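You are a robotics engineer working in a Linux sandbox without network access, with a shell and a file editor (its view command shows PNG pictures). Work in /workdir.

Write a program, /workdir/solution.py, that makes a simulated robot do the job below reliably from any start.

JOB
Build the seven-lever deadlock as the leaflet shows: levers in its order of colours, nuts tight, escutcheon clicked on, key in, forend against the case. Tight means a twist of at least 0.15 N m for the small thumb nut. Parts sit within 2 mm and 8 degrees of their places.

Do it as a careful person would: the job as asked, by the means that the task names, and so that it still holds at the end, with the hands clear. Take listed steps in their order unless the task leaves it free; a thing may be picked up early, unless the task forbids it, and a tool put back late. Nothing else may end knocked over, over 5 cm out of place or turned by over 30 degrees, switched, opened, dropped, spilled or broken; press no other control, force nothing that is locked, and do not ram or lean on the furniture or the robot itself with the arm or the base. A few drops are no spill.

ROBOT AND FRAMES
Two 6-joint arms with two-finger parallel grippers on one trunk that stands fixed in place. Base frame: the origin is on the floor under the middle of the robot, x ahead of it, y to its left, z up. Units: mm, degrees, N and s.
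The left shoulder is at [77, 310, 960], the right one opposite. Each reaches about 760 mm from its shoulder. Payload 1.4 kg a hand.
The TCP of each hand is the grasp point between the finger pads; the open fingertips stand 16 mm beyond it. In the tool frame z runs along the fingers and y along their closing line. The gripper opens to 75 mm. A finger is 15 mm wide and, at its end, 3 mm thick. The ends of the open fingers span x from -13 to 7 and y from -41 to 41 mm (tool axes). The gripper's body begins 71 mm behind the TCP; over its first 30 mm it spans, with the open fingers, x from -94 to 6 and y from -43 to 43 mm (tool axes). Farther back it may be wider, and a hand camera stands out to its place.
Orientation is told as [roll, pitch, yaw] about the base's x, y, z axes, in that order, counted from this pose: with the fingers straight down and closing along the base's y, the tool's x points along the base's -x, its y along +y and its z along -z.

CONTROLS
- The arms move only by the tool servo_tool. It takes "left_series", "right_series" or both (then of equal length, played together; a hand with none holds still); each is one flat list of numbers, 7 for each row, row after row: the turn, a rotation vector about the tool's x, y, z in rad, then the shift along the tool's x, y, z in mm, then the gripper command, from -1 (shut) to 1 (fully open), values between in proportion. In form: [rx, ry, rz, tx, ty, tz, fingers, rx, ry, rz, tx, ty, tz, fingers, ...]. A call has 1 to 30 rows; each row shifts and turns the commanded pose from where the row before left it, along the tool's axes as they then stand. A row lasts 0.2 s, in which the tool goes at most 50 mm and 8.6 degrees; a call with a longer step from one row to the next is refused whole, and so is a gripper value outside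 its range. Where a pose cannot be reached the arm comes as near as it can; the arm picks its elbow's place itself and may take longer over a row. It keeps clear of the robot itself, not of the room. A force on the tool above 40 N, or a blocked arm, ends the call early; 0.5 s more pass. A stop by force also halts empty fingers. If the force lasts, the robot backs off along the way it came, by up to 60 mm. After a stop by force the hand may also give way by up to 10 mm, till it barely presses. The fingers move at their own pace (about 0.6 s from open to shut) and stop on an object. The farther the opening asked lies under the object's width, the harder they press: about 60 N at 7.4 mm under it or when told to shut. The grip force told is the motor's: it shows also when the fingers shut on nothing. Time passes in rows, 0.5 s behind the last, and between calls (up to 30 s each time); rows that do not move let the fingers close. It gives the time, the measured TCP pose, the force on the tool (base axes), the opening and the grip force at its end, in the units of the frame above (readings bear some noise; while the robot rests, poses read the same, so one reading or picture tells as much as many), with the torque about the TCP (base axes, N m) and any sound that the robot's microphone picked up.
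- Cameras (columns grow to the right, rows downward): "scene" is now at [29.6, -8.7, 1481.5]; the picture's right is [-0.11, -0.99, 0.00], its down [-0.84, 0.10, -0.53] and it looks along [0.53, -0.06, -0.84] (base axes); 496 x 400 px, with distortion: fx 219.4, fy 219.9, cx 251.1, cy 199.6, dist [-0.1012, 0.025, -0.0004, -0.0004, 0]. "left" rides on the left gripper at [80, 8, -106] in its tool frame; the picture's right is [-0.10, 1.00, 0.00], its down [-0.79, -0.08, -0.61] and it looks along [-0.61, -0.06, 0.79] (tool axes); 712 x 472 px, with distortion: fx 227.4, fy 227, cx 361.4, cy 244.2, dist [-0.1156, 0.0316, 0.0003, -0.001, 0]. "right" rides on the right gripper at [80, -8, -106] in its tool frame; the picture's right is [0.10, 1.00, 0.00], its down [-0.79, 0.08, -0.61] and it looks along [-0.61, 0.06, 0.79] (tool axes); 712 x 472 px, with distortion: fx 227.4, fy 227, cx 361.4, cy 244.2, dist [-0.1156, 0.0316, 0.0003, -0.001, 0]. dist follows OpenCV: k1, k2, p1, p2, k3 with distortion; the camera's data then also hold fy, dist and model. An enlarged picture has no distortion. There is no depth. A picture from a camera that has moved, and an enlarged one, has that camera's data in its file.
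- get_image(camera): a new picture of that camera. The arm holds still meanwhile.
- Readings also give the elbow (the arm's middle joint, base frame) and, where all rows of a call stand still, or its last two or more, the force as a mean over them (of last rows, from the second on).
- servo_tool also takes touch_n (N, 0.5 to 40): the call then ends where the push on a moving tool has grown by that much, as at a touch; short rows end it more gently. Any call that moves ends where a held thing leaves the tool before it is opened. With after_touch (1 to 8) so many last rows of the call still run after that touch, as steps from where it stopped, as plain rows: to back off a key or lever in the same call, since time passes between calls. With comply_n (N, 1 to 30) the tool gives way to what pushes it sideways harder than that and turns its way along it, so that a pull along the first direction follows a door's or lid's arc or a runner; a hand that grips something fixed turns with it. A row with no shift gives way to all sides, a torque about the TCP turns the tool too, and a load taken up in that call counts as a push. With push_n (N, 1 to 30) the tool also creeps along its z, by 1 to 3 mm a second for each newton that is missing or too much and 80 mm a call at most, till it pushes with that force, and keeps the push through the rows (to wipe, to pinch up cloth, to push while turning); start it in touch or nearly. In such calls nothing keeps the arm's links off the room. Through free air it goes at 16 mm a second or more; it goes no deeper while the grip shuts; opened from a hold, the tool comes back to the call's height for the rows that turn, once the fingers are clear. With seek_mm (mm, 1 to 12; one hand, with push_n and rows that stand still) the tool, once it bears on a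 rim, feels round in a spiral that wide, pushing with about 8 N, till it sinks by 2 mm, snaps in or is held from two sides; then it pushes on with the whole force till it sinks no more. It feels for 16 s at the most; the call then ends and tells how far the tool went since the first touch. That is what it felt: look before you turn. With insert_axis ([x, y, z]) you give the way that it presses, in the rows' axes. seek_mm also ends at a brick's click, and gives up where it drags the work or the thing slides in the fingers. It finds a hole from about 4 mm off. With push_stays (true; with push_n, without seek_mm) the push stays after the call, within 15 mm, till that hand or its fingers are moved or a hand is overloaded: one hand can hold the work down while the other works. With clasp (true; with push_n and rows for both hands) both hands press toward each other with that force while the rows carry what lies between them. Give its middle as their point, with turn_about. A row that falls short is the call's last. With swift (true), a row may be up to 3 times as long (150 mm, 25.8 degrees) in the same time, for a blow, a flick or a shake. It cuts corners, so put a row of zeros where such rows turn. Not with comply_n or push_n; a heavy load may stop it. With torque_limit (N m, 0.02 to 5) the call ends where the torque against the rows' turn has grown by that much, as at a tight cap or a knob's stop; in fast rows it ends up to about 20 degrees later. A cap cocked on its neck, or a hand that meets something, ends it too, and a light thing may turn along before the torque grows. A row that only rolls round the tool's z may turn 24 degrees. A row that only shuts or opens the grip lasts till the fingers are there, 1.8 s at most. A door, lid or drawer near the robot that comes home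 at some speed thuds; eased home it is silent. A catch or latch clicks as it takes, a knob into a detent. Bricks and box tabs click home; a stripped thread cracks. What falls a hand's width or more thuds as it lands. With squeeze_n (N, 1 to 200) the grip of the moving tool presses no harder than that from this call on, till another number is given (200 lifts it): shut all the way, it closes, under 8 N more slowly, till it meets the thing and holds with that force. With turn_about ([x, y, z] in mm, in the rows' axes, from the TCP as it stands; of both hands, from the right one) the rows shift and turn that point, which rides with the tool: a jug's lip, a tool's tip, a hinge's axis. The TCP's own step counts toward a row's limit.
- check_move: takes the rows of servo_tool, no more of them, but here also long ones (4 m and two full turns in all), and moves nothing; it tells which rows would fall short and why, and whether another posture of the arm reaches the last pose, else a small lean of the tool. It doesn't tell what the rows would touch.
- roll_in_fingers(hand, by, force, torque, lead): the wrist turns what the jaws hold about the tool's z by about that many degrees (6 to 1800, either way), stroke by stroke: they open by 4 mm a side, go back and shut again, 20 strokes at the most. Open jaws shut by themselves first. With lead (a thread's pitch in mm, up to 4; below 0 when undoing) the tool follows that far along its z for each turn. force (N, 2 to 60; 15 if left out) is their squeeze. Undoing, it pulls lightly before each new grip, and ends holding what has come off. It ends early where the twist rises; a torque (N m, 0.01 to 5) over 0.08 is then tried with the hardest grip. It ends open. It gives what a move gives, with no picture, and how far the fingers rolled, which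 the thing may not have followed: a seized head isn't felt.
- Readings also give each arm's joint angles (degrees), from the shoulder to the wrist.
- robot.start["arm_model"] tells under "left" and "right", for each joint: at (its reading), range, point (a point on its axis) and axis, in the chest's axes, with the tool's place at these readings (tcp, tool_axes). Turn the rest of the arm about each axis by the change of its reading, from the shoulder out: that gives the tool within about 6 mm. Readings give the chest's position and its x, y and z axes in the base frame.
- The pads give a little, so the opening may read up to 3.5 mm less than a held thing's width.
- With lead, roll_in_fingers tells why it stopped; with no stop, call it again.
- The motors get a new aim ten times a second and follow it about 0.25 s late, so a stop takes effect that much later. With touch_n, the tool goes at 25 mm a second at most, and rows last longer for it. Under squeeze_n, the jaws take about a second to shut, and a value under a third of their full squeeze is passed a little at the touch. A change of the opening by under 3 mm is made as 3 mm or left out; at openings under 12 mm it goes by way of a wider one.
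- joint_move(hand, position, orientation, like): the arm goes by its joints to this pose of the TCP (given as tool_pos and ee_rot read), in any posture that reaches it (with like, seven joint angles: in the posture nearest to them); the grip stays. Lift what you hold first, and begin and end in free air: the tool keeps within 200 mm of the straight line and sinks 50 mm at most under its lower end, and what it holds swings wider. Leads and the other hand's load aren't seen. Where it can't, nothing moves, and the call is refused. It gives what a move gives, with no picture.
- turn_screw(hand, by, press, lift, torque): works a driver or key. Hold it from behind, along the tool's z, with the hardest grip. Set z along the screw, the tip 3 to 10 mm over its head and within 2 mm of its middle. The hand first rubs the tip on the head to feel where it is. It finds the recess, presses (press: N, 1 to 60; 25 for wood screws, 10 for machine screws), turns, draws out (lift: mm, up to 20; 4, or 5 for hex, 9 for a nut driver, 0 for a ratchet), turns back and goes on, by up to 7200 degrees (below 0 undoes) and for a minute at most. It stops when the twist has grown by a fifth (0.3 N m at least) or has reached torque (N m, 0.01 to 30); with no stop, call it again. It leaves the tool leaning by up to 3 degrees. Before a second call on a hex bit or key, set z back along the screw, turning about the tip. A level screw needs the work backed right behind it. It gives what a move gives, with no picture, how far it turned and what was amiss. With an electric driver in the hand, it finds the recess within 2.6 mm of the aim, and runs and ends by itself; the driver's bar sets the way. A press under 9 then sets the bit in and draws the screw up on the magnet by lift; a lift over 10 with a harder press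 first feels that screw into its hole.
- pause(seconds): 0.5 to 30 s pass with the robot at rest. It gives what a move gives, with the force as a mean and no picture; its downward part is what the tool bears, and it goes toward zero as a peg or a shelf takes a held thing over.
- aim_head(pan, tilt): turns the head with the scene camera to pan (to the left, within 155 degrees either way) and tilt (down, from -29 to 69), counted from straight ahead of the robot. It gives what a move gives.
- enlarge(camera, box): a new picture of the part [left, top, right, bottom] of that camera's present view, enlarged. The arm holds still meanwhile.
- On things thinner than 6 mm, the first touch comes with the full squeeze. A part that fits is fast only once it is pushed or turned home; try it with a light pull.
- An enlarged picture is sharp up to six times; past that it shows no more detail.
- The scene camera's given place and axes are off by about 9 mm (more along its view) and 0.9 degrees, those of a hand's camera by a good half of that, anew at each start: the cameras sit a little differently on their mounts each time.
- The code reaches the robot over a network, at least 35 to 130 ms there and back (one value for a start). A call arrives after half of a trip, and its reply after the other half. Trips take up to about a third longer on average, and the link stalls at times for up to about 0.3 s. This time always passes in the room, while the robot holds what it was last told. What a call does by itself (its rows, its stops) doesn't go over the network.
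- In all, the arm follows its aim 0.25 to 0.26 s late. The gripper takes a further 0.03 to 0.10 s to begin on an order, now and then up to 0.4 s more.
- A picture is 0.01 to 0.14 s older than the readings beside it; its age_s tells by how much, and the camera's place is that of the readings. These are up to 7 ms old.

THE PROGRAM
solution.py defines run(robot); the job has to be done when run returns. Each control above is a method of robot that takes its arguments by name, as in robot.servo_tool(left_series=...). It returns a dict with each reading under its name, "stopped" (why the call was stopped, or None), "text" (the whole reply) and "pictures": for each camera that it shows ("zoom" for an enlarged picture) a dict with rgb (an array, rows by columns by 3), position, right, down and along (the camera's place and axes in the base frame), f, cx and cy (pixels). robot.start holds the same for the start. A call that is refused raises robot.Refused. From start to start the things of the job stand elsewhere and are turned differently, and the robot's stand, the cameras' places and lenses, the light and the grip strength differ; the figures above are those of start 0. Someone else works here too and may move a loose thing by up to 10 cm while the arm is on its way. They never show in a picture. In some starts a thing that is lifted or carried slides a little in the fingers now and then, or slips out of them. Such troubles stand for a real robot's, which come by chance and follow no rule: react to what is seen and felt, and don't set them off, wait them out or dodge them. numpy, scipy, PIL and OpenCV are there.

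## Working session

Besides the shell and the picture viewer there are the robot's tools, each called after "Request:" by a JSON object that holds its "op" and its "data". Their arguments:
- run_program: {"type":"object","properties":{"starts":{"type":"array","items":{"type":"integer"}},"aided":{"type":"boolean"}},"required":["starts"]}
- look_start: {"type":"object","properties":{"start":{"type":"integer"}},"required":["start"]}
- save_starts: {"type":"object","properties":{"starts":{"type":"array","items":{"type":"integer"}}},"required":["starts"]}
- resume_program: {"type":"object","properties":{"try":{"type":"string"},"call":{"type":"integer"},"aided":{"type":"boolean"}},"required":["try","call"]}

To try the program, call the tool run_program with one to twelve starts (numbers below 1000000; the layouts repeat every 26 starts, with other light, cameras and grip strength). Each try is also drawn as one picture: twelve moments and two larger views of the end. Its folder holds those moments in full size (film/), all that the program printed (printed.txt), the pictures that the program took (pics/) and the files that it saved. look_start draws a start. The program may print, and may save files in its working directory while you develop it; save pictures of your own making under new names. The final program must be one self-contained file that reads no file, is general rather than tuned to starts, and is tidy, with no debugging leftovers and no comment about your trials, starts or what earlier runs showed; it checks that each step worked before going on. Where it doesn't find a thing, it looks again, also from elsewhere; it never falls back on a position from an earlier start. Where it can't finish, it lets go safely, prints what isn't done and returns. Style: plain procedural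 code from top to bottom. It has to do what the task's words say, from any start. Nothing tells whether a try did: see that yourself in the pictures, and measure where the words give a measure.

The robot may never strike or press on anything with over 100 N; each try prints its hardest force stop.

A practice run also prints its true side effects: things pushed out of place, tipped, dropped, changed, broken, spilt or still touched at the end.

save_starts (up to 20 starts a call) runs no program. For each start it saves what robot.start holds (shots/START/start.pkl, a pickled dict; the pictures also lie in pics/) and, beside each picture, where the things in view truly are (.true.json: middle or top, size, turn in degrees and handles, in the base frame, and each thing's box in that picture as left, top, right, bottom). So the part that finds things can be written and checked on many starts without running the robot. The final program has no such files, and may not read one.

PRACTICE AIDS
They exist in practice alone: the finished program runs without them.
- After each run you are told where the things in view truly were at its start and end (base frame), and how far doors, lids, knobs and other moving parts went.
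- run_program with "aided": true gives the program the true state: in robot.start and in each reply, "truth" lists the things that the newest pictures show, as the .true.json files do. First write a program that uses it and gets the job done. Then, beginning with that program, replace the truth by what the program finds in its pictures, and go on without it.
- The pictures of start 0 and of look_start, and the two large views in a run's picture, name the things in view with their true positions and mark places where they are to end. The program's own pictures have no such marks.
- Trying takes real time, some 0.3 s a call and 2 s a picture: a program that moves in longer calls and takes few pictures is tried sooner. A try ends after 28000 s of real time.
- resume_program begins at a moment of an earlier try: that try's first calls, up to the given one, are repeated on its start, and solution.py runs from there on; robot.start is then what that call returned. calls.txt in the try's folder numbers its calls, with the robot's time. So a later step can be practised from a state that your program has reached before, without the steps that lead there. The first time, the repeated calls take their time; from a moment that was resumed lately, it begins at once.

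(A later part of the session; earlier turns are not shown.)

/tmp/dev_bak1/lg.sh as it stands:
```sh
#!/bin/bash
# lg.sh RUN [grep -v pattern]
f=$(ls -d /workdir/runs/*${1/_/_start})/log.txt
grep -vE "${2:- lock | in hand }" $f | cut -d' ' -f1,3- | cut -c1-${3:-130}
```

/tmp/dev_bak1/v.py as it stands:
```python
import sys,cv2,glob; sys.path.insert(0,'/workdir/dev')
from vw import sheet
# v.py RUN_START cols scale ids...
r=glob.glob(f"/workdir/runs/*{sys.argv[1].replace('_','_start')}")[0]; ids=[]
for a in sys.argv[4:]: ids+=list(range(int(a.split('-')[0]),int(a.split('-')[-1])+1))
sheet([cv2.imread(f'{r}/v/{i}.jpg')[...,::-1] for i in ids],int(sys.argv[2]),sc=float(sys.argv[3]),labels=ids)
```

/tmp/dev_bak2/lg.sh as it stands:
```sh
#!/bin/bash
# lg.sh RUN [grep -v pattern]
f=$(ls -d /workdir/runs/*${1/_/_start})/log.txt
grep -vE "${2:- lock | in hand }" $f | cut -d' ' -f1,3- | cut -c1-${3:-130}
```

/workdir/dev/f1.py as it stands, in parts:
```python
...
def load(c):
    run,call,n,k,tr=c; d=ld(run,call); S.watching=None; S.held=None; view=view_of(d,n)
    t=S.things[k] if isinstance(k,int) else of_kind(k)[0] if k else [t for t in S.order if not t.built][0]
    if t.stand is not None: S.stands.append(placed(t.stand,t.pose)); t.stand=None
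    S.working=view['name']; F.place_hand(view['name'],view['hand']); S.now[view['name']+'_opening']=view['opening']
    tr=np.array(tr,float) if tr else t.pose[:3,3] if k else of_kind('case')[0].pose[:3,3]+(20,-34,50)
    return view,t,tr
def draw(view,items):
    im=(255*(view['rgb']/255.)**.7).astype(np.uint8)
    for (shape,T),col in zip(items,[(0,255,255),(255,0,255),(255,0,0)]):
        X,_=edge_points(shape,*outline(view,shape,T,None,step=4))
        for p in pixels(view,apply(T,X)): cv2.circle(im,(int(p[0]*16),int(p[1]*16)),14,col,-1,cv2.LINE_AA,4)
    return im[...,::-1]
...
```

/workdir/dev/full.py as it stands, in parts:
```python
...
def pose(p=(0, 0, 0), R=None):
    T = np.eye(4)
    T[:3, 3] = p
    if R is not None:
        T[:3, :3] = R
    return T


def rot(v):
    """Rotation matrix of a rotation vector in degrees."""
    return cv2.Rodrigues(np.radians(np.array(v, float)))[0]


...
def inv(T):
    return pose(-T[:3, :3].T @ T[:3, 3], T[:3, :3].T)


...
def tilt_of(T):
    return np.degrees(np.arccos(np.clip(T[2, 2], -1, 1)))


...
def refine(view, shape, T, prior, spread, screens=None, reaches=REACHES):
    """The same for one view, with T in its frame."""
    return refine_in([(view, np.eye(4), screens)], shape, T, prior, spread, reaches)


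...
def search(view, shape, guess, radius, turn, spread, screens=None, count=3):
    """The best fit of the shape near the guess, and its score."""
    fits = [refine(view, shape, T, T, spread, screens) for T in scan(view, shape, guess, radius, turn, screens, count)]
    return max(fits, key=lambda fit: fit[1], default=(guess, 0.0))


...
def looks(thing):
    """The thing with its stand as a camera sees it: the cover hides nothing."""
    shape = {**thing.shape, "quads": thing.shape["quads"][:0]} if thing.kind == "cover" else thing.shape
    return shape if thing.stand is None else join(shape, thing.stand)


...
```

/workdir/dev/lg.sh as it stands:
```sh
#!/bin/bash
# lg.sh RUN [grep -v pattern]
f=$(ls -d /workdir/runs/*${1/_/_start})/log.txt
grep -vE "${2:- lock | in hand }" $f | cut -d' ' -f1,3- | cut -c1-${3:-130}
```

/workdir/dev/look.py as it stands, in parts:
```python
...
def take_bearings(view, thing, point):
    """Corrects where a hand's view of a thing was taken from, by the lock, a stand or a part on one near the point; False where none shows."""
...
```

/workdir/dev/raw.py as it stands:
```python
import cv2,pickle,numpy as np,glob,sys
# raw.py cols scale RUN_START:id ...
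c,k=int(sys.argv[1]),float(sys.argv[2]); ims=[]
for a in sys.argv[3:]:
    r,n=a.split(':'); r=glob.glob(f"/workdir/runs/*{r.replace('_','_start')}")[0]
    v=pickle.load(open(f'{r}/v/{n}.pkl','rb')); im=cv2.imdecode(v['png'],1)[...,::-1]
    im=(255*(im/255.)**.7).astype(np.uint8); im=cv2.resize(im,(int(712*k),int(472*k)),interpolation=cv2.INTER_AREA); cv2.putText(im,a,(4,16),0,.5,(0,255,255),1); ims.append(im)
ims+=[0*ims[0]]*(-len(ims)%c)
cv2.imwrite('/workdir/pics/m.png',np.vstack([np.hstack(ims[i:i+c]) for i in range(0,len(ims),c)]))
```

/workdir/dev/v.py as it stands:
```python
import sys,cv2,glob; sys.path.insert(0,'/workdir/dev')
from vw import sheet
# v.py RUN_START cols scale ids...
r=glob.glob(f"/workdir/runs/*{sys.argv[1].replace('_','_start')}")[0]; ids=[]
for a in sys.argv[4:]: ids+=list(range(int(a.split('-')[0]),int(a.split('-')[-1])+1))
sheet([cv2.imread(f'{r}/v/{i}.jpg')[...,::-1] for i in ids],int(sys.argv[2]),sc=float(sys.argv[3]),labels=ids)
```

Request:
{"op": "run_program", "data": {"starts": [2,9,4,15], "aided": true}}

```text
start 2: the program ran to its end; ended at 1263 s after 375 calls; force stops 0; side effects: none; picture: runs/037_start2/film.png
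truly, at the start (base frame, mm): deadlock slide middle [236.0, 73.0, 751.0], turned 13.0 degrees; key guide middle [347.0, -235.0, 751.0], turned 137.0 degrees; deadlock lever middle [267.0, 305.0, 759.0], turned -153.0 degrees; deadlock lever middle [421.0, 308.0, 759.0], turned 174.0 degrees; deadlock lever middle [217.0, 410.0, 759.0], turned -153.0 degrees; deadlock lever middle [415.0, 192.0, 759.0], turned 179.0 degrees; deadlock lever middle [292.0, 253.0, 759.0], turned -158.0 degrees; deadlock lever middle [242.0, 357.0, 759.0], turned -154.0 degrees; deadlock lever middle [418.0, 250.0, 759.0], turned 179.0 degrees; deadlock cover middle [373.0, -76.0, 760.0], turned -117.0 degrees; deadlock key middle [521.0, -131.0, 781.0], turned -72.0 degrees; deadlock forend middle [527.0, -318.0, 763.0], turned -80.0 degrees; small thumb nut middle [197.0, -199.0, 745.0], turned 19.0 degrees; small thumb nut middle [438.0, -309.0, 745.0], turned 43.0 degrees; keyhole escutcheon middle [281.0, -250.0, 746.0], turned 85.0 degrees; short lever rest middle [418.0, 250.0, 749.0], turned -93.0 degrees
truly, at the end (base frame, mm): deadlock slide middle [274.0, 108.0, 750.0], turned 14.0 degrees; key guide middle [370.0, 49.0, 776.0], turned -90.0 degrees; deadlock lever middle [267.0, 305.0, 759.0], turned -153.0 degrees; deadlock lever middle [421.0, 308.0, 759.0], turned 174.0 degrees; deadlock lever middle [217.0, 410.0, 759.0], turned -153.0 degrees; deadlock lever middle [415.0, 192.0, 759.0], turned 179.0 degrees; deadlock lever middle [292.0, 253.0, 759.0], turned -158.0 degrees; deadlock lever middle [242.0, 357.0, 759.0], turned -154.0 degrees; deadlock lever middle [418.0, 250.0, 759.0], turned 179.0 degrees; deadlock cover middle [374.0, -73.0, 760.0], turned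 -115.0 degrees; deadlock key middle [513.0, -76.0, 749.0], turned -76.0 degrees; deadlock forend middle [385.0, -7.0, 769.0], turned -90.0 degrees; small thumb nut middle [197.0, -199.0, 745.0], turned 19.0 degrees; small thumb nut middle [282.0, -84.0, 745.0], turned -110.0 degrees; keyhole escutcheon middle [281.0, -250.0, 746.0], turned 85.0 degrees; latch plate middle [285.0, -611.0, 760.0], turned 3.0 degrees
layout 2
no hand can take the slide to its place
the key is nowhere to be seen

start 9: the program ran to its end; ended at 1503 s after 621 calls; force stops 0; side effects: none; picture: runs/037_start9/film.png
truly, at the start (base frame, mm): deadlock slide middle [319.0, -170.0, 751.0], turned -66.0 degrees; key guide middle [523.0, -289.0, 751.0], turned -171.0 degrees; deadlock lever middle [366.0, 157.0, 759.0], turned -153.0 degrees; deadlock lever middle [519.0, 290.0, 759.0], turned 174.0 degrees; deadlock lever middle [318.0, 263.0, 759.0], turned -154.0 degrees; deadlock lever middle [514.0, 174.0, 759.0], turned 179.0 degrees; deadlock lever middle [390.0, 104.0, 759.0], turned -158.0 degrees; deadlock lever middle [342.0, 210.0, 759.0], turned -154.0 degrees; deadlock lever middle [517.0, 232.0, 759.0], turned 179.0 degrees; deadlock cover middle [437.0, -159.0, 760.0], turned -103.0 degrees; deadlock key middle [567.0, -145.0, 781.0], turned -116.0 degrees; deadlock forend middle [528.0, -374.0, 763.0], turned -70.0 degrees; small thumb nut middle [300.0, -310.0, 745.0], turned -30.0 degrees; small thumb nut middle [413.0, -416.0, 745.0], turned 143.0 degrees; keyhole escutcheon middle [601.0, -262.0, 746.0], turned 58.0 degrees; latch plate middle [385.0, -661.0, 760.0], turned 3.0 degrees
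truly, at the end (base frame, mm): deadlock slide middle [495.0, -19.0, 776.0], turned -90.0 degrees; key guide middle [470.0, -1.0, 776.0], turned -90.0 degrees; deadlock lever middle [495.0, 4.0, 770.0], turned -90.0 degrees; deadlock lever middle [494.0, 4.0, 783.0], turned -91.0 degrees; deadlock lever middle [496.0, 4.0, 775.0], turned -87.0 degrees; deadlock lever middle [495.0, 4.0, 778.0], turned -90.0 degrees; deadlock lever middle [495.0, 4.0, 780.0], turned -90.0 degrees; deadlock lever middle [496.0, 4.0, 773.0], turned -87.0 degrees; deadlock lever middle [495.0, 4.0, 786.0], turned -90.0 degrees; deadlock cover middle [485.0, -5.0, 790.0], turned -90.0 degrees; deadlock key middle [567.0, -145.0, 781.0], turned -116.0 degrees; deadlock forend middle [528.0, -374.0, 763.0], turned -70.0 degrees; small thumb nut middle [300.0, -310.0, 745.0], turned -30.0 degrees; small thumb nut middle [413.0, -416.0, 745.0], turned 143.0 degrees; keyhole escutcheon middle [601.0, -262.0, 746.0], turned 58.0 degrees; latch plate middle [385.0, -661.0, 760.0], turned 3.0 degrees
layout 19

start 4: the program ran to its end; ended at 2236 s after 706 calls; force stops 0; side effects: none; picture: runs/037_start4/film.png
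truly, at the start (base frame, mm): deadlock slide middle [294.0, 26.0, 751.0], turned 102.0 degrees; key guide middle [452.0, -313.0, 751.0], turned 174.0 degrees; deadlock lever middle [365.0, 241.0, 759.0], turned 179.0 degrees; deadlock lever middle [513.0, 305.0, 759.0], turned -177.0 degrees; deadlock lever middle [371.0, 357.0, 759.0], turned 178.0 degrees; deadlock lever middle [526.0, 190.0, 759.0], turned -172.0 degrees; deadlock lever middle [362.0, 183.0, 759.0], turned 174.0 degrees; deadlock lever middle [368.0, 299.0, 759.0], turned 178.0 degrees; deadlock lever middle [520.0, 247.0, 759.0], turned -172.0 degrees; deadlock cover middle [344.0, -174.0, 760.0], turned -121.0 degrees; deadlock key middle [538.0, -81.0, 781.0], turned -104.0 degrees; deadlock forend middle [547.0, -292.0, 763.0], turned -98.0 degrees; small thumb nut middle [262.0, -148.0, 745.0], turned -124.0 degrees; small thumb nut middle [476.0, -383.0, 745.0], turned -64.0 degrees; keyhole escutcheon middle [373.0, -308.0, 746.0], turned -67.0 degrees; cover rest middle [344.0, -174.0, 749.0], turned -121.0 degrees
truly, at the end (base frame, mm): deadlock slide middle [442.0, 7.0, 780.0], turned -83.0 degrees; key guide middle [420.0, -1.0, 776.0], turned -89.0 degrees; deadlock lever middle [365.0, 241.0, 759.0], turned 179.0 degrees; deadlock lever middle [513.0, 305.0, 759.0], turned -177.0 degrees; deadlock lever middle [371.0, 357.0, 759.0], turned 178.0 degrees; deadlock lever middle [526.0, 190.0, 759.0], turned -172.0 degrees; deadlock lever middle [362.0, 183.0, 759.0], turned 174.0 degrees; deadlock lever middle [368.0, 299.0, 759.0], turned 178.0 degrees; deadlock lever middle [520.0, 247.0, 759.0], turned -172.0 degrees; deadlock cover middle [345.0, -175.0, 760.0], turned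 -119.0 degrees; deadlock key middle [421.0, -13.0, 789.0], turned 171.0 degrees; deadlock forend middle [282.0, -12.0, 742.0], turned 58.0 degrees; small thumb nut middle [262.0, -148.0, 745.0], turned -124.0 degrees; small thumb nut middle [510.0, -362.0, 745.0], turned 94.0 degrees; keyhole escutcheon middle [388.0, -277.0, 746.0], turned -62.0 degrees; latch plate middle [335.0, -661.0, 760.0], turned 3.0 degrees
layout 4
no hand can take the slide to its place
the key is nowhere to be seen
the forend cannot be taken

start 15: the program ran to its end; ended at 1454 s after 573 calls; force stops 0; side effects: none; picture: runs/037_start15/film.png
truly, at the start (base frame, mm): deadlock slide middle [495.0, 160.0, 751.0], turned 1.0 degrees; key guide middle [328.0, -59.0, 751.0], turned 154.0 degrees; deadlock lever middle [353.0, 240.0, 759.0], turned -164.0 degrees; deadlock lever middle [500.0, 346.0, 759.0], turned 166.0 degrees; deadlock lever middle [324.0, 353.0, 759.0], turned -165.0 degrees; deadlock lever middle [478.0, 232.0, 759.0], turned 171.0 degrees; deadlock lever middle [367.0, 184.0, 759.0], turned -169.0 degrees; deadlock lever middle [339.0, 297.0, 759.0], turned -165.0 degrees; deadlock lever middle [489.0, 289.0, 759.0], turned 171.0 degrees; deadlock cover middle [412.0, -126.0, 760.0], turned -88.0 degrees; deadlock key middle [572.0, -113.0, 781.0], turned -58.0 degrees; deadlock forend middle [704.0, -266.0, 763.0], turned -52.0 degrees; small thumb nut middle [283.0, -138.0, 745.0], turned -82.0 degrees; small thumb nut middle [468.0, -317.0, 745.0], turned 39.0 degrees; keyhole escutcheon middle [490.0, -141.0, 746.0], turned 120.0 degrees; latch plate middle [385.0, -611.0, 760.0], turned 3.0 degrees
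truly, at the end (base frame, mm): deadlock slide middle [495.0, 31.0, 776.0], turned -90.0 degrees; key guide middle [470.0, 49.0, 776.0], turned -90.0 degrees; deadlock lever middle [495.0, 54.0, 770.0], turned -90.0 degrees; deadlock lever middle [495.0, 54.0, 783.0], turned -90.0 degrees; deadlock lever middle [495.0, 54.0, 775.0], turned -90.0 degrees; deadlock lever middle [495.0, 54.0, 778.0], turned -89.0 degrees; deadlock lever middle [495.0, 54.0, 780.0], turned -90.0 degrees; deadlock lever middle [495.0, 54.0, 773.0], turned -90.0 degrees; deadlock lever middle [495.0, 54.0, 786.0], turned -90.0 degrees; deadlock cover middle [446.0, -101.0, 753.0], turned -88.0 degrees; deadlock key middle [572.0, -113.0, 781.0], turned -58.0 degrees; deadlock forend middle [704.0, -266.0, 763.0], turned -52.0 degrees; small thumb nut middle [283.0, -138.0, 745.0], turned -82.0 degrees; small thumb nut middle [468.0, -317.0, 745.0], turned 39.0 degrees; keyhole escutcheon middle [490.0, -141.0, 746.0], turned 120.0 degrees; key stand middle [569.0, -115.0, 754.0], turned -58.0 degrees
layout 15
"solution.py", line 63, in job
    (jobB if n%2 else jobA)(); F.park()
    ~~~~~~~~~~~~~~~~~~~~~~~^^
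  File "solution.py", line 59, in jobB
    inst(O[2],25,-15); save('l'); inst(O[3],-35,45); save('l'); tumble(O[4],1); inst(O[4]); save('l'); inst(O[5],-60,-1); save('l'); inst(O[6],12,-25); save('l'); inst(O[7],60); inst(O[8],-8); save('l'); inst(O[9],35,-25); save('c')
                                                                                                                                                                                                            ~~~~^^^^^^^^^^^^^
  File "solution.py", line 50, in inst
    def inst(t,*inj): INJ[:]=inj; F.install(t)
                                  ~~~~~~~~~^^^
  File "/workdir/dev/full.py", line 2048, in install
    raise Stuck(f"no hand can take the {thing.kind} to its place")
full.Stuck: no hand can take the cover to its place
```

```bash
cd /workdir/dev; ./lg.sh 37_2 'sight|at grip|gripped|let go| lock |peck|sink|in hand' 170 | sed -n '/INJECT slide/,$p' | head -60
```

```text
132 v30 INJECT slide -40
132 v30 SLIPPED slide [348.1 38.3 817.1|-8.8 3.8 -65.9]
135 v30 CHECKPOINT lost real 279
139 v31 bearings 0.74 [-0.9 -0.8 -1.3|0.2 1.2 0.0]
139 v31 lying slide ((0.87 7.96 [271.4 99.3 760.3|-141.1 -16.7 5.6]) (0.60 4.40 [344.0 34.3 803.0|-64.6 59.2 -79.4]) (0.56 3.94 [345.0 38.9 799.7|-59.4 62.2 -72.4]))
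142 v32 confirm slide [271.4 99.3 760.3|-141.1 -16.7 5.6] ((0.93 7.74 [270.5 100.8 760.7|-141.2 -16.2 4.7]) (0.94 7.74 [270.5 100.8 760.7|-141.3 -16.2 4.6]))
142 v32 found again slide [270.7 100.8 758.5|-141.2 -15.9 5.5] False
142 v32 TRUTH slide [269.2 107.5 749.7] 12.88 142.00 [[[274.0, 108.0, 750.0], 14.0, 143]]
142 v32 CHECKPOINT found real 298
142 v32 CHECKPOINT lost real 298
145 v33 bearings 0.68 [0.2 -0.1 3.0|0.2 0.1 -0.8]
145 v33 lying slide ((0.88 8.15 [270.5 99.2 757.0|-141.4 -16.6 5.9]) (0.85 7.80 [270.5 99.2 756.9|-141.4 -16.6 5.9]) (0.87 7.61 [270.6 99.3 757.1|-141.9 -16.4 6.4]))
148 v34 bearings 0.63 [-1.6 7.7 0.1|-0.0 0.0 -0.1]
148 v34 confirm slide [270.5 99.2 757.0|-141.4 -16.6 5.9] ((0.77 6.64 [270.6 94.0 760.8|-142.0 -16.1 4.9]) (0.77 6.63 [270.5 94.0 760.8|-141.9 -16.0 4.8]))
148 v34 found again slide [270.7 93.8 758.5|-141.3 -15.8 5.5] False
148 v34 TRUTH slide [269.2 100.5 749.7] 12.79 142.00 [[[274.0, 108.0, 750.0], 14.0, 143]]
148 v34 CHECKPOINT found real 316
148 v34 STUCK no hand can take the slide to its place
148 v34 CHECKPOINT step real 317
148 v34 plan key right [-0.0 -2.5 68.8|-118.1 118.1 17.7] 0.68 0.00 21.70 None
150 v35 locate key (0.75 0.69) [1.7 1.4 -2.4|-0.5 -0.5 0.0]
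157 v35 INJECT key 70
157 v35 SLIPPED key [481.5 -87.0 774.1|-1.1 0.9 -77.0]
160 v35 CHECKPOINT lost real 334
164 v36 bearings 0.90 [-2.1 0.9 -1.4|0.2 0.1 0.1]
164 v36 lying key ((0.55 2.73 [473.3 -88.3 747.5|62.5 73.8 77.8]))
164 v36 lying key ((0.55 2.73 [473.3 -88.3 747.5|62.5 73.8 77.8]))
167 v37 bearings 0.93 [-1.1 1.0 -0.9|-0.5 0.1 -0.2]
167 v37 confirm key [473.3 -88.3 747.5|62.5 73.8 77.8] ((0.49 2.34 [472.9 -95.2 749.8|58.7 78.4 82.8]))
183 v38 lying key ((0.59 2.81 [763.2 6.7 749.7|66.7 -67.7 -71.5]) (0.55 2.50 [748.4 7.5 750.1|66.9 -67.4 -71.2]) (0.46 1.96 [294.5 117.3 750.0|73.0 -56.8 -60.2]))
183 v38 lying key ((0.59 2.81 [763.2 6.7 749.7|66.7 -67.7 -71.5]) (0.55 2.50 [748.4 7.5 750.1|66.9 -67.4 -71.2]) (0.46 1.96 [294.5 117.3 750.0|73.0 -56.8 -60.2]))
185 v39 bearings 0.67 [1.2 -1.4 -1.1|0.5 0.4 0.2]
185 v39 confirm key [294.5 117.3 750.0|73.0 -56.8 -60.2] ()
187 v40 bearings 0.67 [2.1 0.8 0.2|-0.2 0.0 0.1]
187 v40 lying key ()
187 v40 lying key ()
189 v41 bearings 0.86 [1.4 3.3 1.2|0.1 0.1 0.5]
189 v41 lying key ((0.47 2.22 [556.0 -73.0 750.1|71.3 -60.0 -63.0]))
189 v41 lying key ((0.47 2.22 [556.0 -73.0 750.1|71.3 -60.0 -63.0]))
191 v42 bearings 0.88 [12.8 -1.9 -9.2|0.1 0.0 -0.1]
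191 v42 confirm key [556.0 -73.0 750.1|71.3 -60.0 -63.0] ((0.47 2.20 [468.9 -87.0 750.6|61.4 75.3 79.4]))
195 v43 bearings 0.81 [0.3 2.4 -5.6|0.2 0.1 0.6]
195 v43 lying key ((0.50 2.47 [530.0 -299.9 750.0|70.7 -61.1 -64.2]) (0.47 2.22 [461.6 -311.4 750.7|61.6 75.1 79.1]))
195 v43 lying key ((0.50 2.47 [530.0 -299.9 750.0|70.7 -61.1 -64.2]) (0.47 2.22 [461.6 -311.4 750.7|61.6 75.1 79.1]))
197 v44 bearings 0.83 [0.9 0.6 -1.7|-0.3 0.1 0.7]
197 v44 confirm key [530.0 -299.9 750.0|70.7 -61.1 -64.2] ()
200 v45 bearings 0.81 [0.7 -2.1 -2.6|-1.3 -0.1 0.2]
200 v45 lying key ()
200 v45 lying key ()
203 v46 bearings 0.71 [-1.7 -1.2 -1.2|0.2 1.0 -0.2]
203 v46 lying key ((0.47 2.40 [503.9 46.5 750.9|86.8 -7.4 -7.5]))
203 v46 lying key ((0.47 2.40 [503.9 46.5 750.9|86.8 -7.4 -7.5]))
205 v47 confirm key [503.9 46.5 750.9|86.8 -7.4 -7.5] ()
207 v48 lying key ((0.58 2.72 [637.0 71.0 749.9|69.6 62.9 66.2]) (0.47 2.22 [662.1 32.8 743.3|76.4 -64.3 76.4]))
207 v48 lying key ((0.58 2.72 [637.0 71.0 749.9|69.6 62.9 66.2]) (0.47 2.22 [662.1 32.8 743.3|76.4 -64.3 76.4]))
210 v49 lying key ()
210 v49 lying key ()
212 v50 lying key ()
212 v50 lying key ((0.45 1.71 [346.2 -41.6 768.8|60.5 -63.4 27.5]))
214 v51 bearings 0.54 [-0.7 1.2 -2.6|-0.2 -0.2 0.3]
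```

```bash
cd /workdir/dev; ./lg.sh 37_15 'sight|at grip|gripped|let go| lock |peck|sink|in hand' 170 | sed -n '/INJECT cover/,$p' | head -22;  ./lg.sh 37_4 'sight|at grip|gripped|let go| lock |peck|sink|in hand' 170 | sed -n '/INJECT slide/,$p' | head -32
```

```text
526 v131 INJECT cover 35
526 v131 SLIPPED cover [425.3 -100.8 779.8|0.0 0.7 -88.6]
529 v131 CHECKPOINT lost real 1311
533 v132 bearings 0.78 [0.1 -2.9 -2.5|0.1 0.0 -0.1]
533 v132 lying cover ((0.46 2.60 [411.2 -141.6 735.3|0.1 -0.0 91.8]) (0.44 2.39 [411.3 -141.6 739.2|-125.2 -129.2 0.0]))
533 v132 lying cover ((0.46 2.60 [411.2 -141.6 735.3|0.1 -0.0 91.8]) (0.44 2.39 [411.3 -141.6 739.2|-125.2 -129.2 0.0]))
536 v133 bearings 0.86 [-3.3 3.0 -2.7|-0.0 -0.2 0.2]
536 v133 confirm cover [411.2 -141.6 735.3|0.1 -0.0 91.8] ()
552 v134 lying cover ()
552 v134 lying cover ((0.61 4.66 [423.3 49.8 791.8|112.9 -114.1 -24.1]) (0.60 4.56 [430.3 -101.1 765.5|-17.0 18.2 -87.0]) (0.62 4.54 [421.3 51.9 788.8|21.8 16.9 91.1]))
554 v135 bearings 0.58 [-0.2 -1.9 0.8|-0.3 -0.1 0.1]
554 v135 confirm cover [423.3 49.8 791.8|112.9 -114.1 -24.1] ()
556 v136 bearings 0.62 [-0.3 -0.9 0.6|0.3 -0.3 -0.0]
556 v136 confirm cover [423.3 49.8 791.8|112.9 -114.1 -24.1] ()
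559 v137 bearings 0.88 [-2.6 2.0 -0.6|-0.0 0.1 0.6]
559 v137 lying cover ((0.52 3.71 [441.4 -102.3 752.2|-17.9 16.4 -86.6]) (0.44 2.18 [440.5 -102.6 742.8|0.0 0.0 -87.7]))
561 v138 bearings 0.67 [-7.1 1.1 -2.2|0.2 0.3 0.1]
561 v138 confirm cover [441.4 -102.3 752.2|-17.9 16.4 -86.6] ()
561 v138 lying cover ((0.46 2.34 [386.3 -127.5 773.2|-2.2 174.6 19.6]) (0.44 2.18 [440.5 -102.6 742.8|0.0 0.0 -87.7]) (0.38 1.99 [441.7 -101.7 766.3|19.0 -24.9 -84.4]))
563 v139 bearings 0.83 [-1.8 3.3 -2.0|-0.2 -0.2 -0.2]
563 v139 confirm cover [386.3 -127.5 773.2|-2.2 174.6 19.6] ()
565 v140 bearings 0.71 [-2.6 0.8 -0.9|-0.2 -0.6 0.1]
144 v34 INJECT slide -40
144 v34 SLIPPED slide [418.4 3.4 812.4|-0.4 -3.7 -71.2]
147 v34 CHECKPOINT lost real 310
152 v35 bearings 0.68 [0.1 1.1 0.6|0.0 -0.2 0.5]
152 v35 lying slide ((0.76 6.31 [445.9 8.5 792.1|-133.1 116.6 23.9]) (0.74 6.09 [445.6 8.5 792.1|-122.0 110.7 3.8]) (0.62 4.17 [445.7 11.3 783.9|13.5 12.4 -82.9]))
154 v36 bearings 0.60 [0.3 0.6 -0.2|0.4 -0.9 0.1]
154 v36 confirm slide [445.9 8.5 792.1|-133.1 116.6 23.9] ((0.79 6.63 [445.4 8.0 791.7|-125.9 114.4 13.8]) (0.78 6.48 [445.4 8.1 791.8|-125.9 114.7 13.5]))
154 v36 found again slide [445.4 8.0 793.7|-125.9 114.4 13.8] True
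154 v36 TRUTH slide [445.3  10.6 782.8] -84.41 166.81 [[[439.0, 9.0, 780.0], -84.0, 166]]
154 v36 CHECKPOINT found real 351
154 v36 CHECKPOINT lost real 352
156 v37 bearings 0.66 [0.3 -1.2 -1.2|-0.4 -0.1 0.0]
156 v37 lying slide ((0.61 4.56 [445.3 6.9 793.8|-118.6 110.9 -9.7]) (0.60 4.44 [444.8 10.7 795.1|-116.9 109.8 -11.5]))
159 v38 bearings 0.58 [0.1 0.9 0.2|-0.1 -0.4 0.1]
159 v38 confirm slide [445.3 6.9 793.8|-118.6 110.9 -9.7] ((0.86 7.42 [446.0 7.7 791.2|-127.0 113.5 15.6]) (0.71 5.62 [445.7 8.4 789.0|-130.6 115.7 10.4]))
159 v38 found again slide [446.0 7.7 793.2|-127.0 113.5 15.6] True
159 v38 TRUTH slide [445.6  10.4 782.3] -83.61 166.22 [[[439.0, 9.0, 780.0], -84.0, 166]]
159 v38 CHECKPOINT found real 427
159 v38 STUCK no hand can take the slide to its place
159 v38 CHECKPOINT step real 428
159 v38 plan key right [-0.0 -3.7 68.7|-114.0 114.0 24.2] 1.12 0.00 21.70 None
161 v39 locate key (0.77 0.71) [0.3 1.0 -0.2|-0.0 -0.3 -0.2]
170 v39 INJECT key 70
170 v39 SLIPPED key [500.4 -40.1 790.7|-0.7 0.1 -98.2]
173 v39 CHECKPOINT lost real 458
177 v40 bearings 0.89 [1.4 -2.2 0.3|0.2 -0.2 -4.2]
177 v40 lying key ((0.64 4.01 [493.0 5.3 742.9|-10.4 89.5 10.4]) (0.65 3.85 [493.0 5.2 742.0|-8.0 89.0 13.0]) (0.50 2.78 [490.9 13.0 745.1|-124.3 -6.3 -124.3]))
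180 v41 bearings 0.56 [0.0 -2.6 -0.0|-0.3 -0.0 -0.3]
180 v41 confirm key [493.0 5.3 742.9|-10.4 89.5 10.4] ((0.55 3.07 [494.6 0.0 740.2|-120.4 -13.0 -119.8]) (0.50 2.31 [494.3 3.6 740.8|-13.0 90.1 4.7]))
180 v41 found again key [494.6 0.1 744.0|-120.4 -13.7 -120.4] False
180 v41 TRUTH key [528.5   7.9 744. ] -166.99 90.00 [[[522.0, 8.0, 743.0], 103.0, 90]]
180 v41 CHECKPOINT found real 474
```

```bash
cd /workdir/dev; ./lg.sh 37_15 'sight|at grip|gripped|let go| lock |peck|sink|in hand|bearings' 170 | sed -n '/INJECT cover/,$p' | tail -n +15 | grep -v '^ ' | head -24; python3 v.py 37_2 4 0.52 36 37 41 42; cp ../pics/m.png ../pics/a.png; python3 raw.py 4 0.52 37_15:132 37_15:137 37_15:138 37_15:139 37_4:36 37_4:38 37_4:41 37_4:42; python3 -c "
import cv2,numpy as np
a=cv2.imread('/workdir/pics/a.png');b=cv2.imread('/workdir/pics/m.png');w=min(a.shape[1],b.shape[1]);cv2.imwrite('/workdir/pics/m.png',np.vstack([a[:,:w],b[:,:w]]))"
```

```text
565 v140 confirm cover [441.7 -101.7 766.3|19.0 -24.9 -84.4] ()
567 v141 lying cover ((0.43 2.53 [661.7 -102.0 778.2|124.0 -127.1 7.1]) (0.44 2.50 [659.3 -58.2 778.2|-131.0 119.4 0.3]) (0.41 2.20 [660.6 -93.9 778.9|-130.4 121.5 -0.7])
567 v141 lying cover ((0.49 3.20 [661.7 -101.9 789.1|106.6 99.9 19.1]) (0.45 2.75 [645.4 -99.7 793.1|-138.5 99.6 19.5]) (0.45 2.74 [645.6 -98.3 788.6|8.9 13.7 -71.2]))
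569 v142 confirm cover [661.7 -101.9 789.1|106.6 99.9 19.1] ((0.46 2.95 [664.0 -104.4 773.4|-1.0 -1.0 -87.9]) (0.44 2.68 [657.5 -99.6 793.5|-117.4 91.6 -3.9]))
569 v142 found again cover [664.0 -104.4 780.7|-1.0 -1.0 -87.9] True
569 v142 TRUTH cover [ 664.  -104.4  782.7] -87.91 1.24 []
569 v142 CHECKPOINT found real 1560
569 v142 CHECKPOINT lost real 1561
571 v143 lying cover ()
571 v143 lying cover ((0.42 2.23 [641.2 -80.8 788.6|-12.0 33.3 -61.8]) (0.39 1.79 [643.6 -60.1 791.0|139.1 -86.5 -46.2]))
573 v144 confirm cover [641.2 -80.8 788.6|-12.0 33.3 -61.8] ((0.52 3.66 [656.9 -99.1 778.7|-6.5 3.6 87.4]) (0.48 2.63 [639.5 -87.6 792.0|9.4 -147.3 -1.6]))
573 v144 found again cover [656.9 -99.1 778.4|-6.5 3.6 87.4] True
573 v144 TRUTH cover [656.9 -98.8 780.4] 87.36 6.73 []
573 v144 CHECKPOINT found real 1626
Traceback recent call last):
full.Stuck: hand can take the cover to its place
```

View /workdir/pics/m.png

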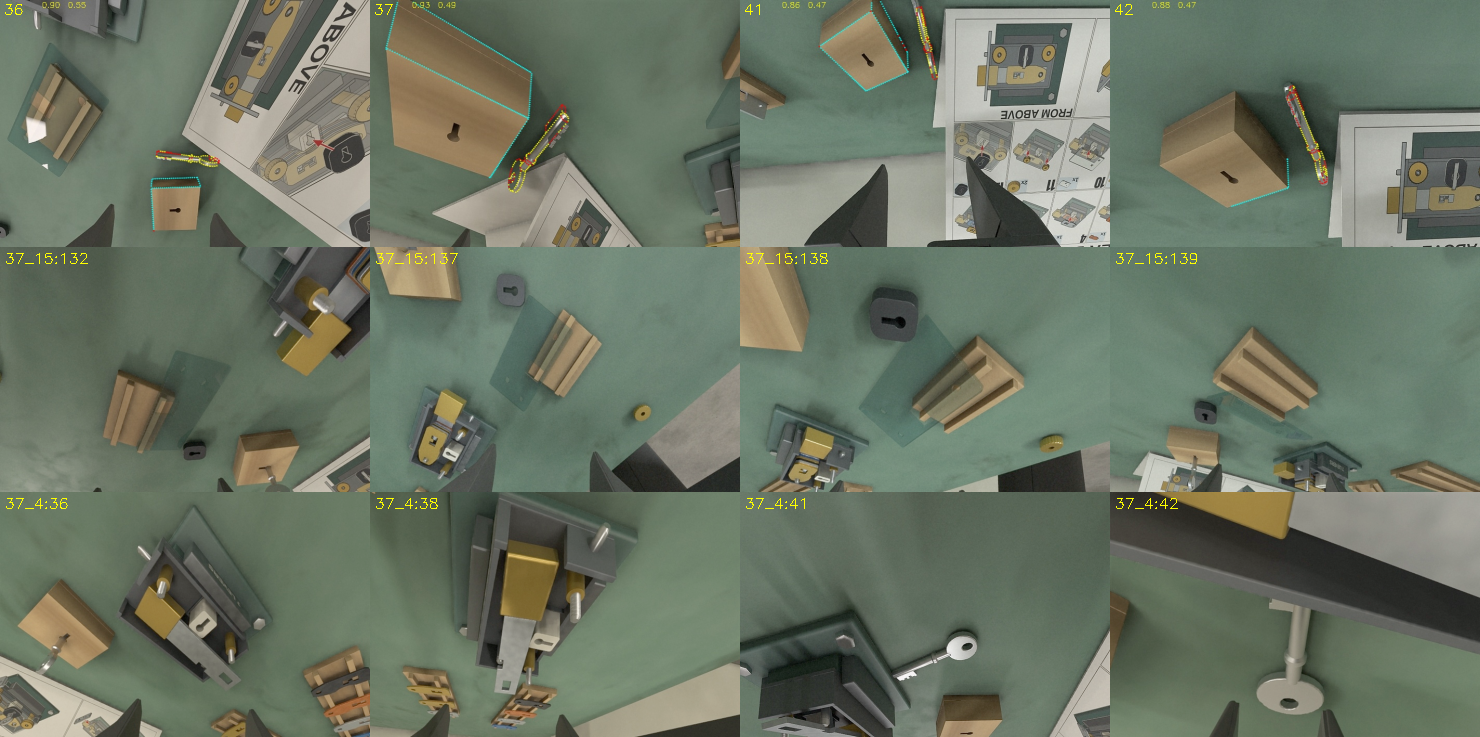

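```bash
cd /workdir/dev; ./lg.sh 37_4 'sight|let go| lock |bearings' 150 | awk '$1>=180' | head -64
```

```text
180 v41 confirm key [493.0 5.3 742.9|-10.4 89.5 10.4] ((0.55 3.07 [494.6 0.0 740.2|-120.4 -13.0 -119.8]) (0.50 2.31 [494.3 3.6 740.8|-13.0 90.1 4.7]))
180 v41 found again key [494.6 0.1 744.0|-120.4 -13.7 -120.4] False
180 v41 TRUTH key [528.5   7.9 744. ] -166.99 90.00 [[[522.0, 8.0, 743.0], 103.0, 90]]
180 v41 CHECKPOINT found real 474
180 v41 plan key right [13.1 -0.0 25.5|99.3 -0.0 -150.1] 0.46 inf 23.50 [411.0 -206.3 744.0|80.2 -61.5 80.2]
183 v42 locate key (0.58) [-0.9 -4.7 -0.2|-0.2 -0.0 0.1]
189 v42 at grip [-1.3 -0.5 1.0|0.0 -0.1 0.2]
190 v42 gripped 4.40 5.50
195 v42 set down key [-0.1 0.2 1.7|0.0 -0.1 -0.3]
198 v42 plan key right [12.1 0.0 65.1|159.7 -0.0 -83.1] 3.09 4.73 43.60 None
200 v43 locate key (0.41) [1.6 2.3 -3.8|0.0 -0.0 -0.4]
201 v44 locate key (0.55) [1.5 2.1 -7.4|0.0 0.0 -0.5]
207 v44 at grip [-0.0 1.3 0.5|-0.3 0.8 0.2]
208 v44 gripped 24.60 25.60
211 v44 watch left 38 (0.21 [340.0 278.3 1000.0|101.4 138.6 -8.9])
214 v46 in hand key 0.49 [-3.6 -1.8 0.1|-1.7 -0.6 -0.2]
217 v48 in hand key 0.51 [1.0 -0.2 -0.1|-0.2 -0.7 -0.2]
217 v48 peck 0 0.03 [1.2 -0.5 23.0|0.2 -1.2 0.4]
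220 v50 in hand key 0.50 [1.2 -0.3 0.0|-0.2 -1.3 0.0]
220 v50 peck 1 -1.27 [-1.6 0.2 21.7|0.5 -0.9 0.6]
223 v52 in hand key 0.44 [0.7 -0.5 -0.1|-0.3 -0.7 -0.0]
223 v52 peck 2 -0.39 [-1.0 -0.7 22.6|0.3 -0.2 0.4]
226 v54 in hand key 0.48 [1.8 0.2 0.0|0.2 -1.0 0.1]
226 v54 peck 3 -10.34 [7.3 -0.8 12.7|0.6 -1.6 -0.4]
229 v56 in hand key 0.44 [0.5 -0.3 -0.0|-0.3 -0.8 0.0]
229 v56 peck 4 -2.95 [-2.3 0.1 20.1|0.4 -0.8 0.2]
230 v56 sink 0 20.05 19.35 5.37 (-2.30 -1.00 2.20)
231 v56 sink 1 19.35 4.34 3.20 (1.20 -1.00 0.50)
232 v56 sink 0 4.34 -2.19 1.88 (-0.80 0.00 2.10)
232 v56 before release 0 (-2.19 1.88)
238 v57 seated key 0.21 0.21 [-0.0 0.1 -0.2|0.5 0.1 0.0]
243 v58 seated key 0.16 0.16 [0.0 0.1 0.0|0.5 0.1 0.2]
246 v59 seated key 0.04 0.04 [-0.2 -0.1 -0.7|0.2 0.2 -0.0]
246 v59 CHECKPOINT lost real 597
248 v60 lying key ()
248 v60 lying key ()
264 v61 lying key ()
264 v61 lying key ()
266 v62 lying key ()
266 v62 lying key ()
269 v63 lying key ()
269 v63 lying key ((0.46 2.04 [327.0 -182.9 784.2|-42.0 109.7 48.3]) (0.45 1.90 [360.4 -128.1 768.3|54.7 -67.5 32.4]))
272 v64 confirm key [327.0 -182.9 784.2|-42.0 109.7 48.3] ()
275 v65 lying key ()
275 v65 lying key ((0.62 2.91 [619.7 -18.2 761.0|-35.3 108.6 64.6]) (0.55 2.72 [651.1 35.8 741.4|65.9 66.3 -120.7]) (0.60 2.72 [619.6 -0.6 760.9|-36.6
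277 v66 confirm key [619.7 -18.2 761.0|-35.3 108.6 64.6] ()
280 v67 confirm key [619.6 -0.6 760.9|-36.6 108.1 63.8] ()
282 v68 lying key ()
282 v68 lying key ((0.61 3.05 [643.3 24.7 751.7|79.0 -50.4 54.0]) (0.65 2.86 [650.3 -34.0 741.3|-65.4 65.8 123.9]) (0.60 2.77 [648.9 -53.7 742.5|-63.1
284 v69 confirm key [643.3 24.7 751.7|79.0 -50.4 54.0] ()
287 v70 confirm key [648.9 -53.7 742.5|-63.1 70.4 118.8] ()
289 v71 lying key ()
289 v71 lying key ()
291 v72 lying key ()
291 v72 lying key ((0.47 1.95 [314.9 -190.2 759.4|-66.7 -33.6 -71.0]) (0.46 1.83 [340.3 -130.1 759.3|42.8 -55.2 18.2]))
293 v73 confirm key [314.9 -190.2 759.4|-66.7 -33.6 -71.0] ()
296 v74 lying key ()
296 v74 lying key ()
299 v75 lying key ()
299 v75 lying key ((0.45 1.82 [359.6 -152.6 781.9|118.9 25.4 -68.0]))
301 v76 confirm key [359.6 -152.6 781.9|118.9 25.4 -68.0] ()
304 v77 lying key ()
304 v77 lying key ()
307 v78 lying key ((0.46 2.05 [653.1 -194.0 750.0|4.4 -121.9 -128.4]))
```

```bash
cd /workdir/dev; cat > f6.py <<'EOF'
from f1 import *
ims=[]
def soft(view,k,floor):
    def g(sigma):
        gg=cv2.GaussianBlur(view['tone'],(0,0),sigma); gx,gy=(cv2.Sobel(gg,cv2.CV_32F,i,1-i,ksize=3,scale=sigma/8) for i in (1,0))
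        t=np.stack([np.einsum("ijk,ijk->ij",a,b) for a,b in((gx,gx),(gx,gy),(gy,gy))],2); n=np.sqrt(np.median(t[::3,::3,0]+t[::3,::3,2])); soft.n=n
        return t/np.float32(floor+2*n)**2
    return {**view,'coarse':g(1.8*k),'fine':g(k)}
for run,call,n,W0 in [('37_15',529,n,pose((441.4,-102.3,752.2),rot((-17.9,16.4,-86.6)))) for n in (132,133,137,138,139,140)]:
    view,t,tr=load((run,call,n,'cover',(0,0,0))); take_bearings(view,t,W0[:3,3]); C=inv(view['pose']); sh=looks(t)
    v2=soft(view,1.5,0.002)
    T,s=max((search(v2,sh,C@W0@pose((0,0,z),rot((a,0,0))),12,6,(8,8,5,5,5,6)) for z in(-5,0,5) for a in(-6,0,6)),key=lambda f:f[1])
    W=view['pose']@T; print(n,W[:3,3],round(tilt_of(W)),end=' ')
    for k,fl in((1,.008),(1,.002),(1.5,.008),(1.5,.002),(2.2,.002)):
        print('k%.1f f%.3f s%.2f'%(k,fl,refine(soft(view,k,fl),sh,T,T,(8,8,5,5,5,6),None,(1.5,1))[1]),'n%.4f |'%soft.n,end=' ')
    print()
    ims.append(draw(view,[(sh,T)]))
cv2.imwrite('/workdir/pics/m.png',np.vstack([np.hstack(ims[i:i+2]) for i in range(0,6,2)]))
EOF
python3 f6.py
```

```text
132 [441.8 -93.3 760.6] 23 k1.0 f0.008 s0.39 n0.0124 | k1.0 f0.002 s0.43 n0.0124 | k1.5 f0.008 s0.39 n0.0132 | k1.5 f0.002 s0.42 n0.0132 | k2.2 f0.002 s0.38 n0.0145 | 
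133 [ 442.1 -102.5  751.2] 23 k1.0 f0.008 s0.47 n0.0115 | k1.0 f0.002 s0.52 n0.0115 | k1.5 f0.008 s0.46 n0.0112 | k1.5 f0.002 s0.50 n0.0112 | k2.2 f0.002 s0.45 n0.0106 | 
137 [ 441.6 -102.3  752.6] 23 k1.0 f0.008 s0.52 n0.0127 | k1.0 f0.002 s0.55 n0.0127 | k1.5 f0.008 s0.51 n0.0130 | k1.5 f0.002 s0.54 n0.0130 | k2.2 f0.002 s0.51 n0.0134 | 
138 [ 442.8 -103.3  752. ] 24 k1.0 f0.008 s0.47 n0.0128 | k1.0 f0.002 s0.51 n0.0128 | k1.5 f0.008 s0.46 n0.0132 | k1.5 f0.002 s0.50 n0.0132 | k2.2 f0.002 s0.46 n0.0137 | 
139 [ 443.1 -101.7  750.2] 23 k1.0 f0.008 s0.48 n0.0123 | k1.0 f0.002 s0.53 n0.0123 | k1.5 f0.008 s0.48 n0.0122 | k1.5 f0.002 s0.52 n0.0122 | k2.2 f0.002 s0.49 n0.0118 | 
140 [ 441.5 -102.2  751.6] 24 k1.0 f0.008 s0.40 n0.0145 | k1.0 f0.002 s0.44 n0.0145 | k1.5 f0.008 s0.39 n0.0157 | k1.5 f0.002 s0.43 n0.0157 | k2.2 f0.002 s0.39 n0.0181 | 
```

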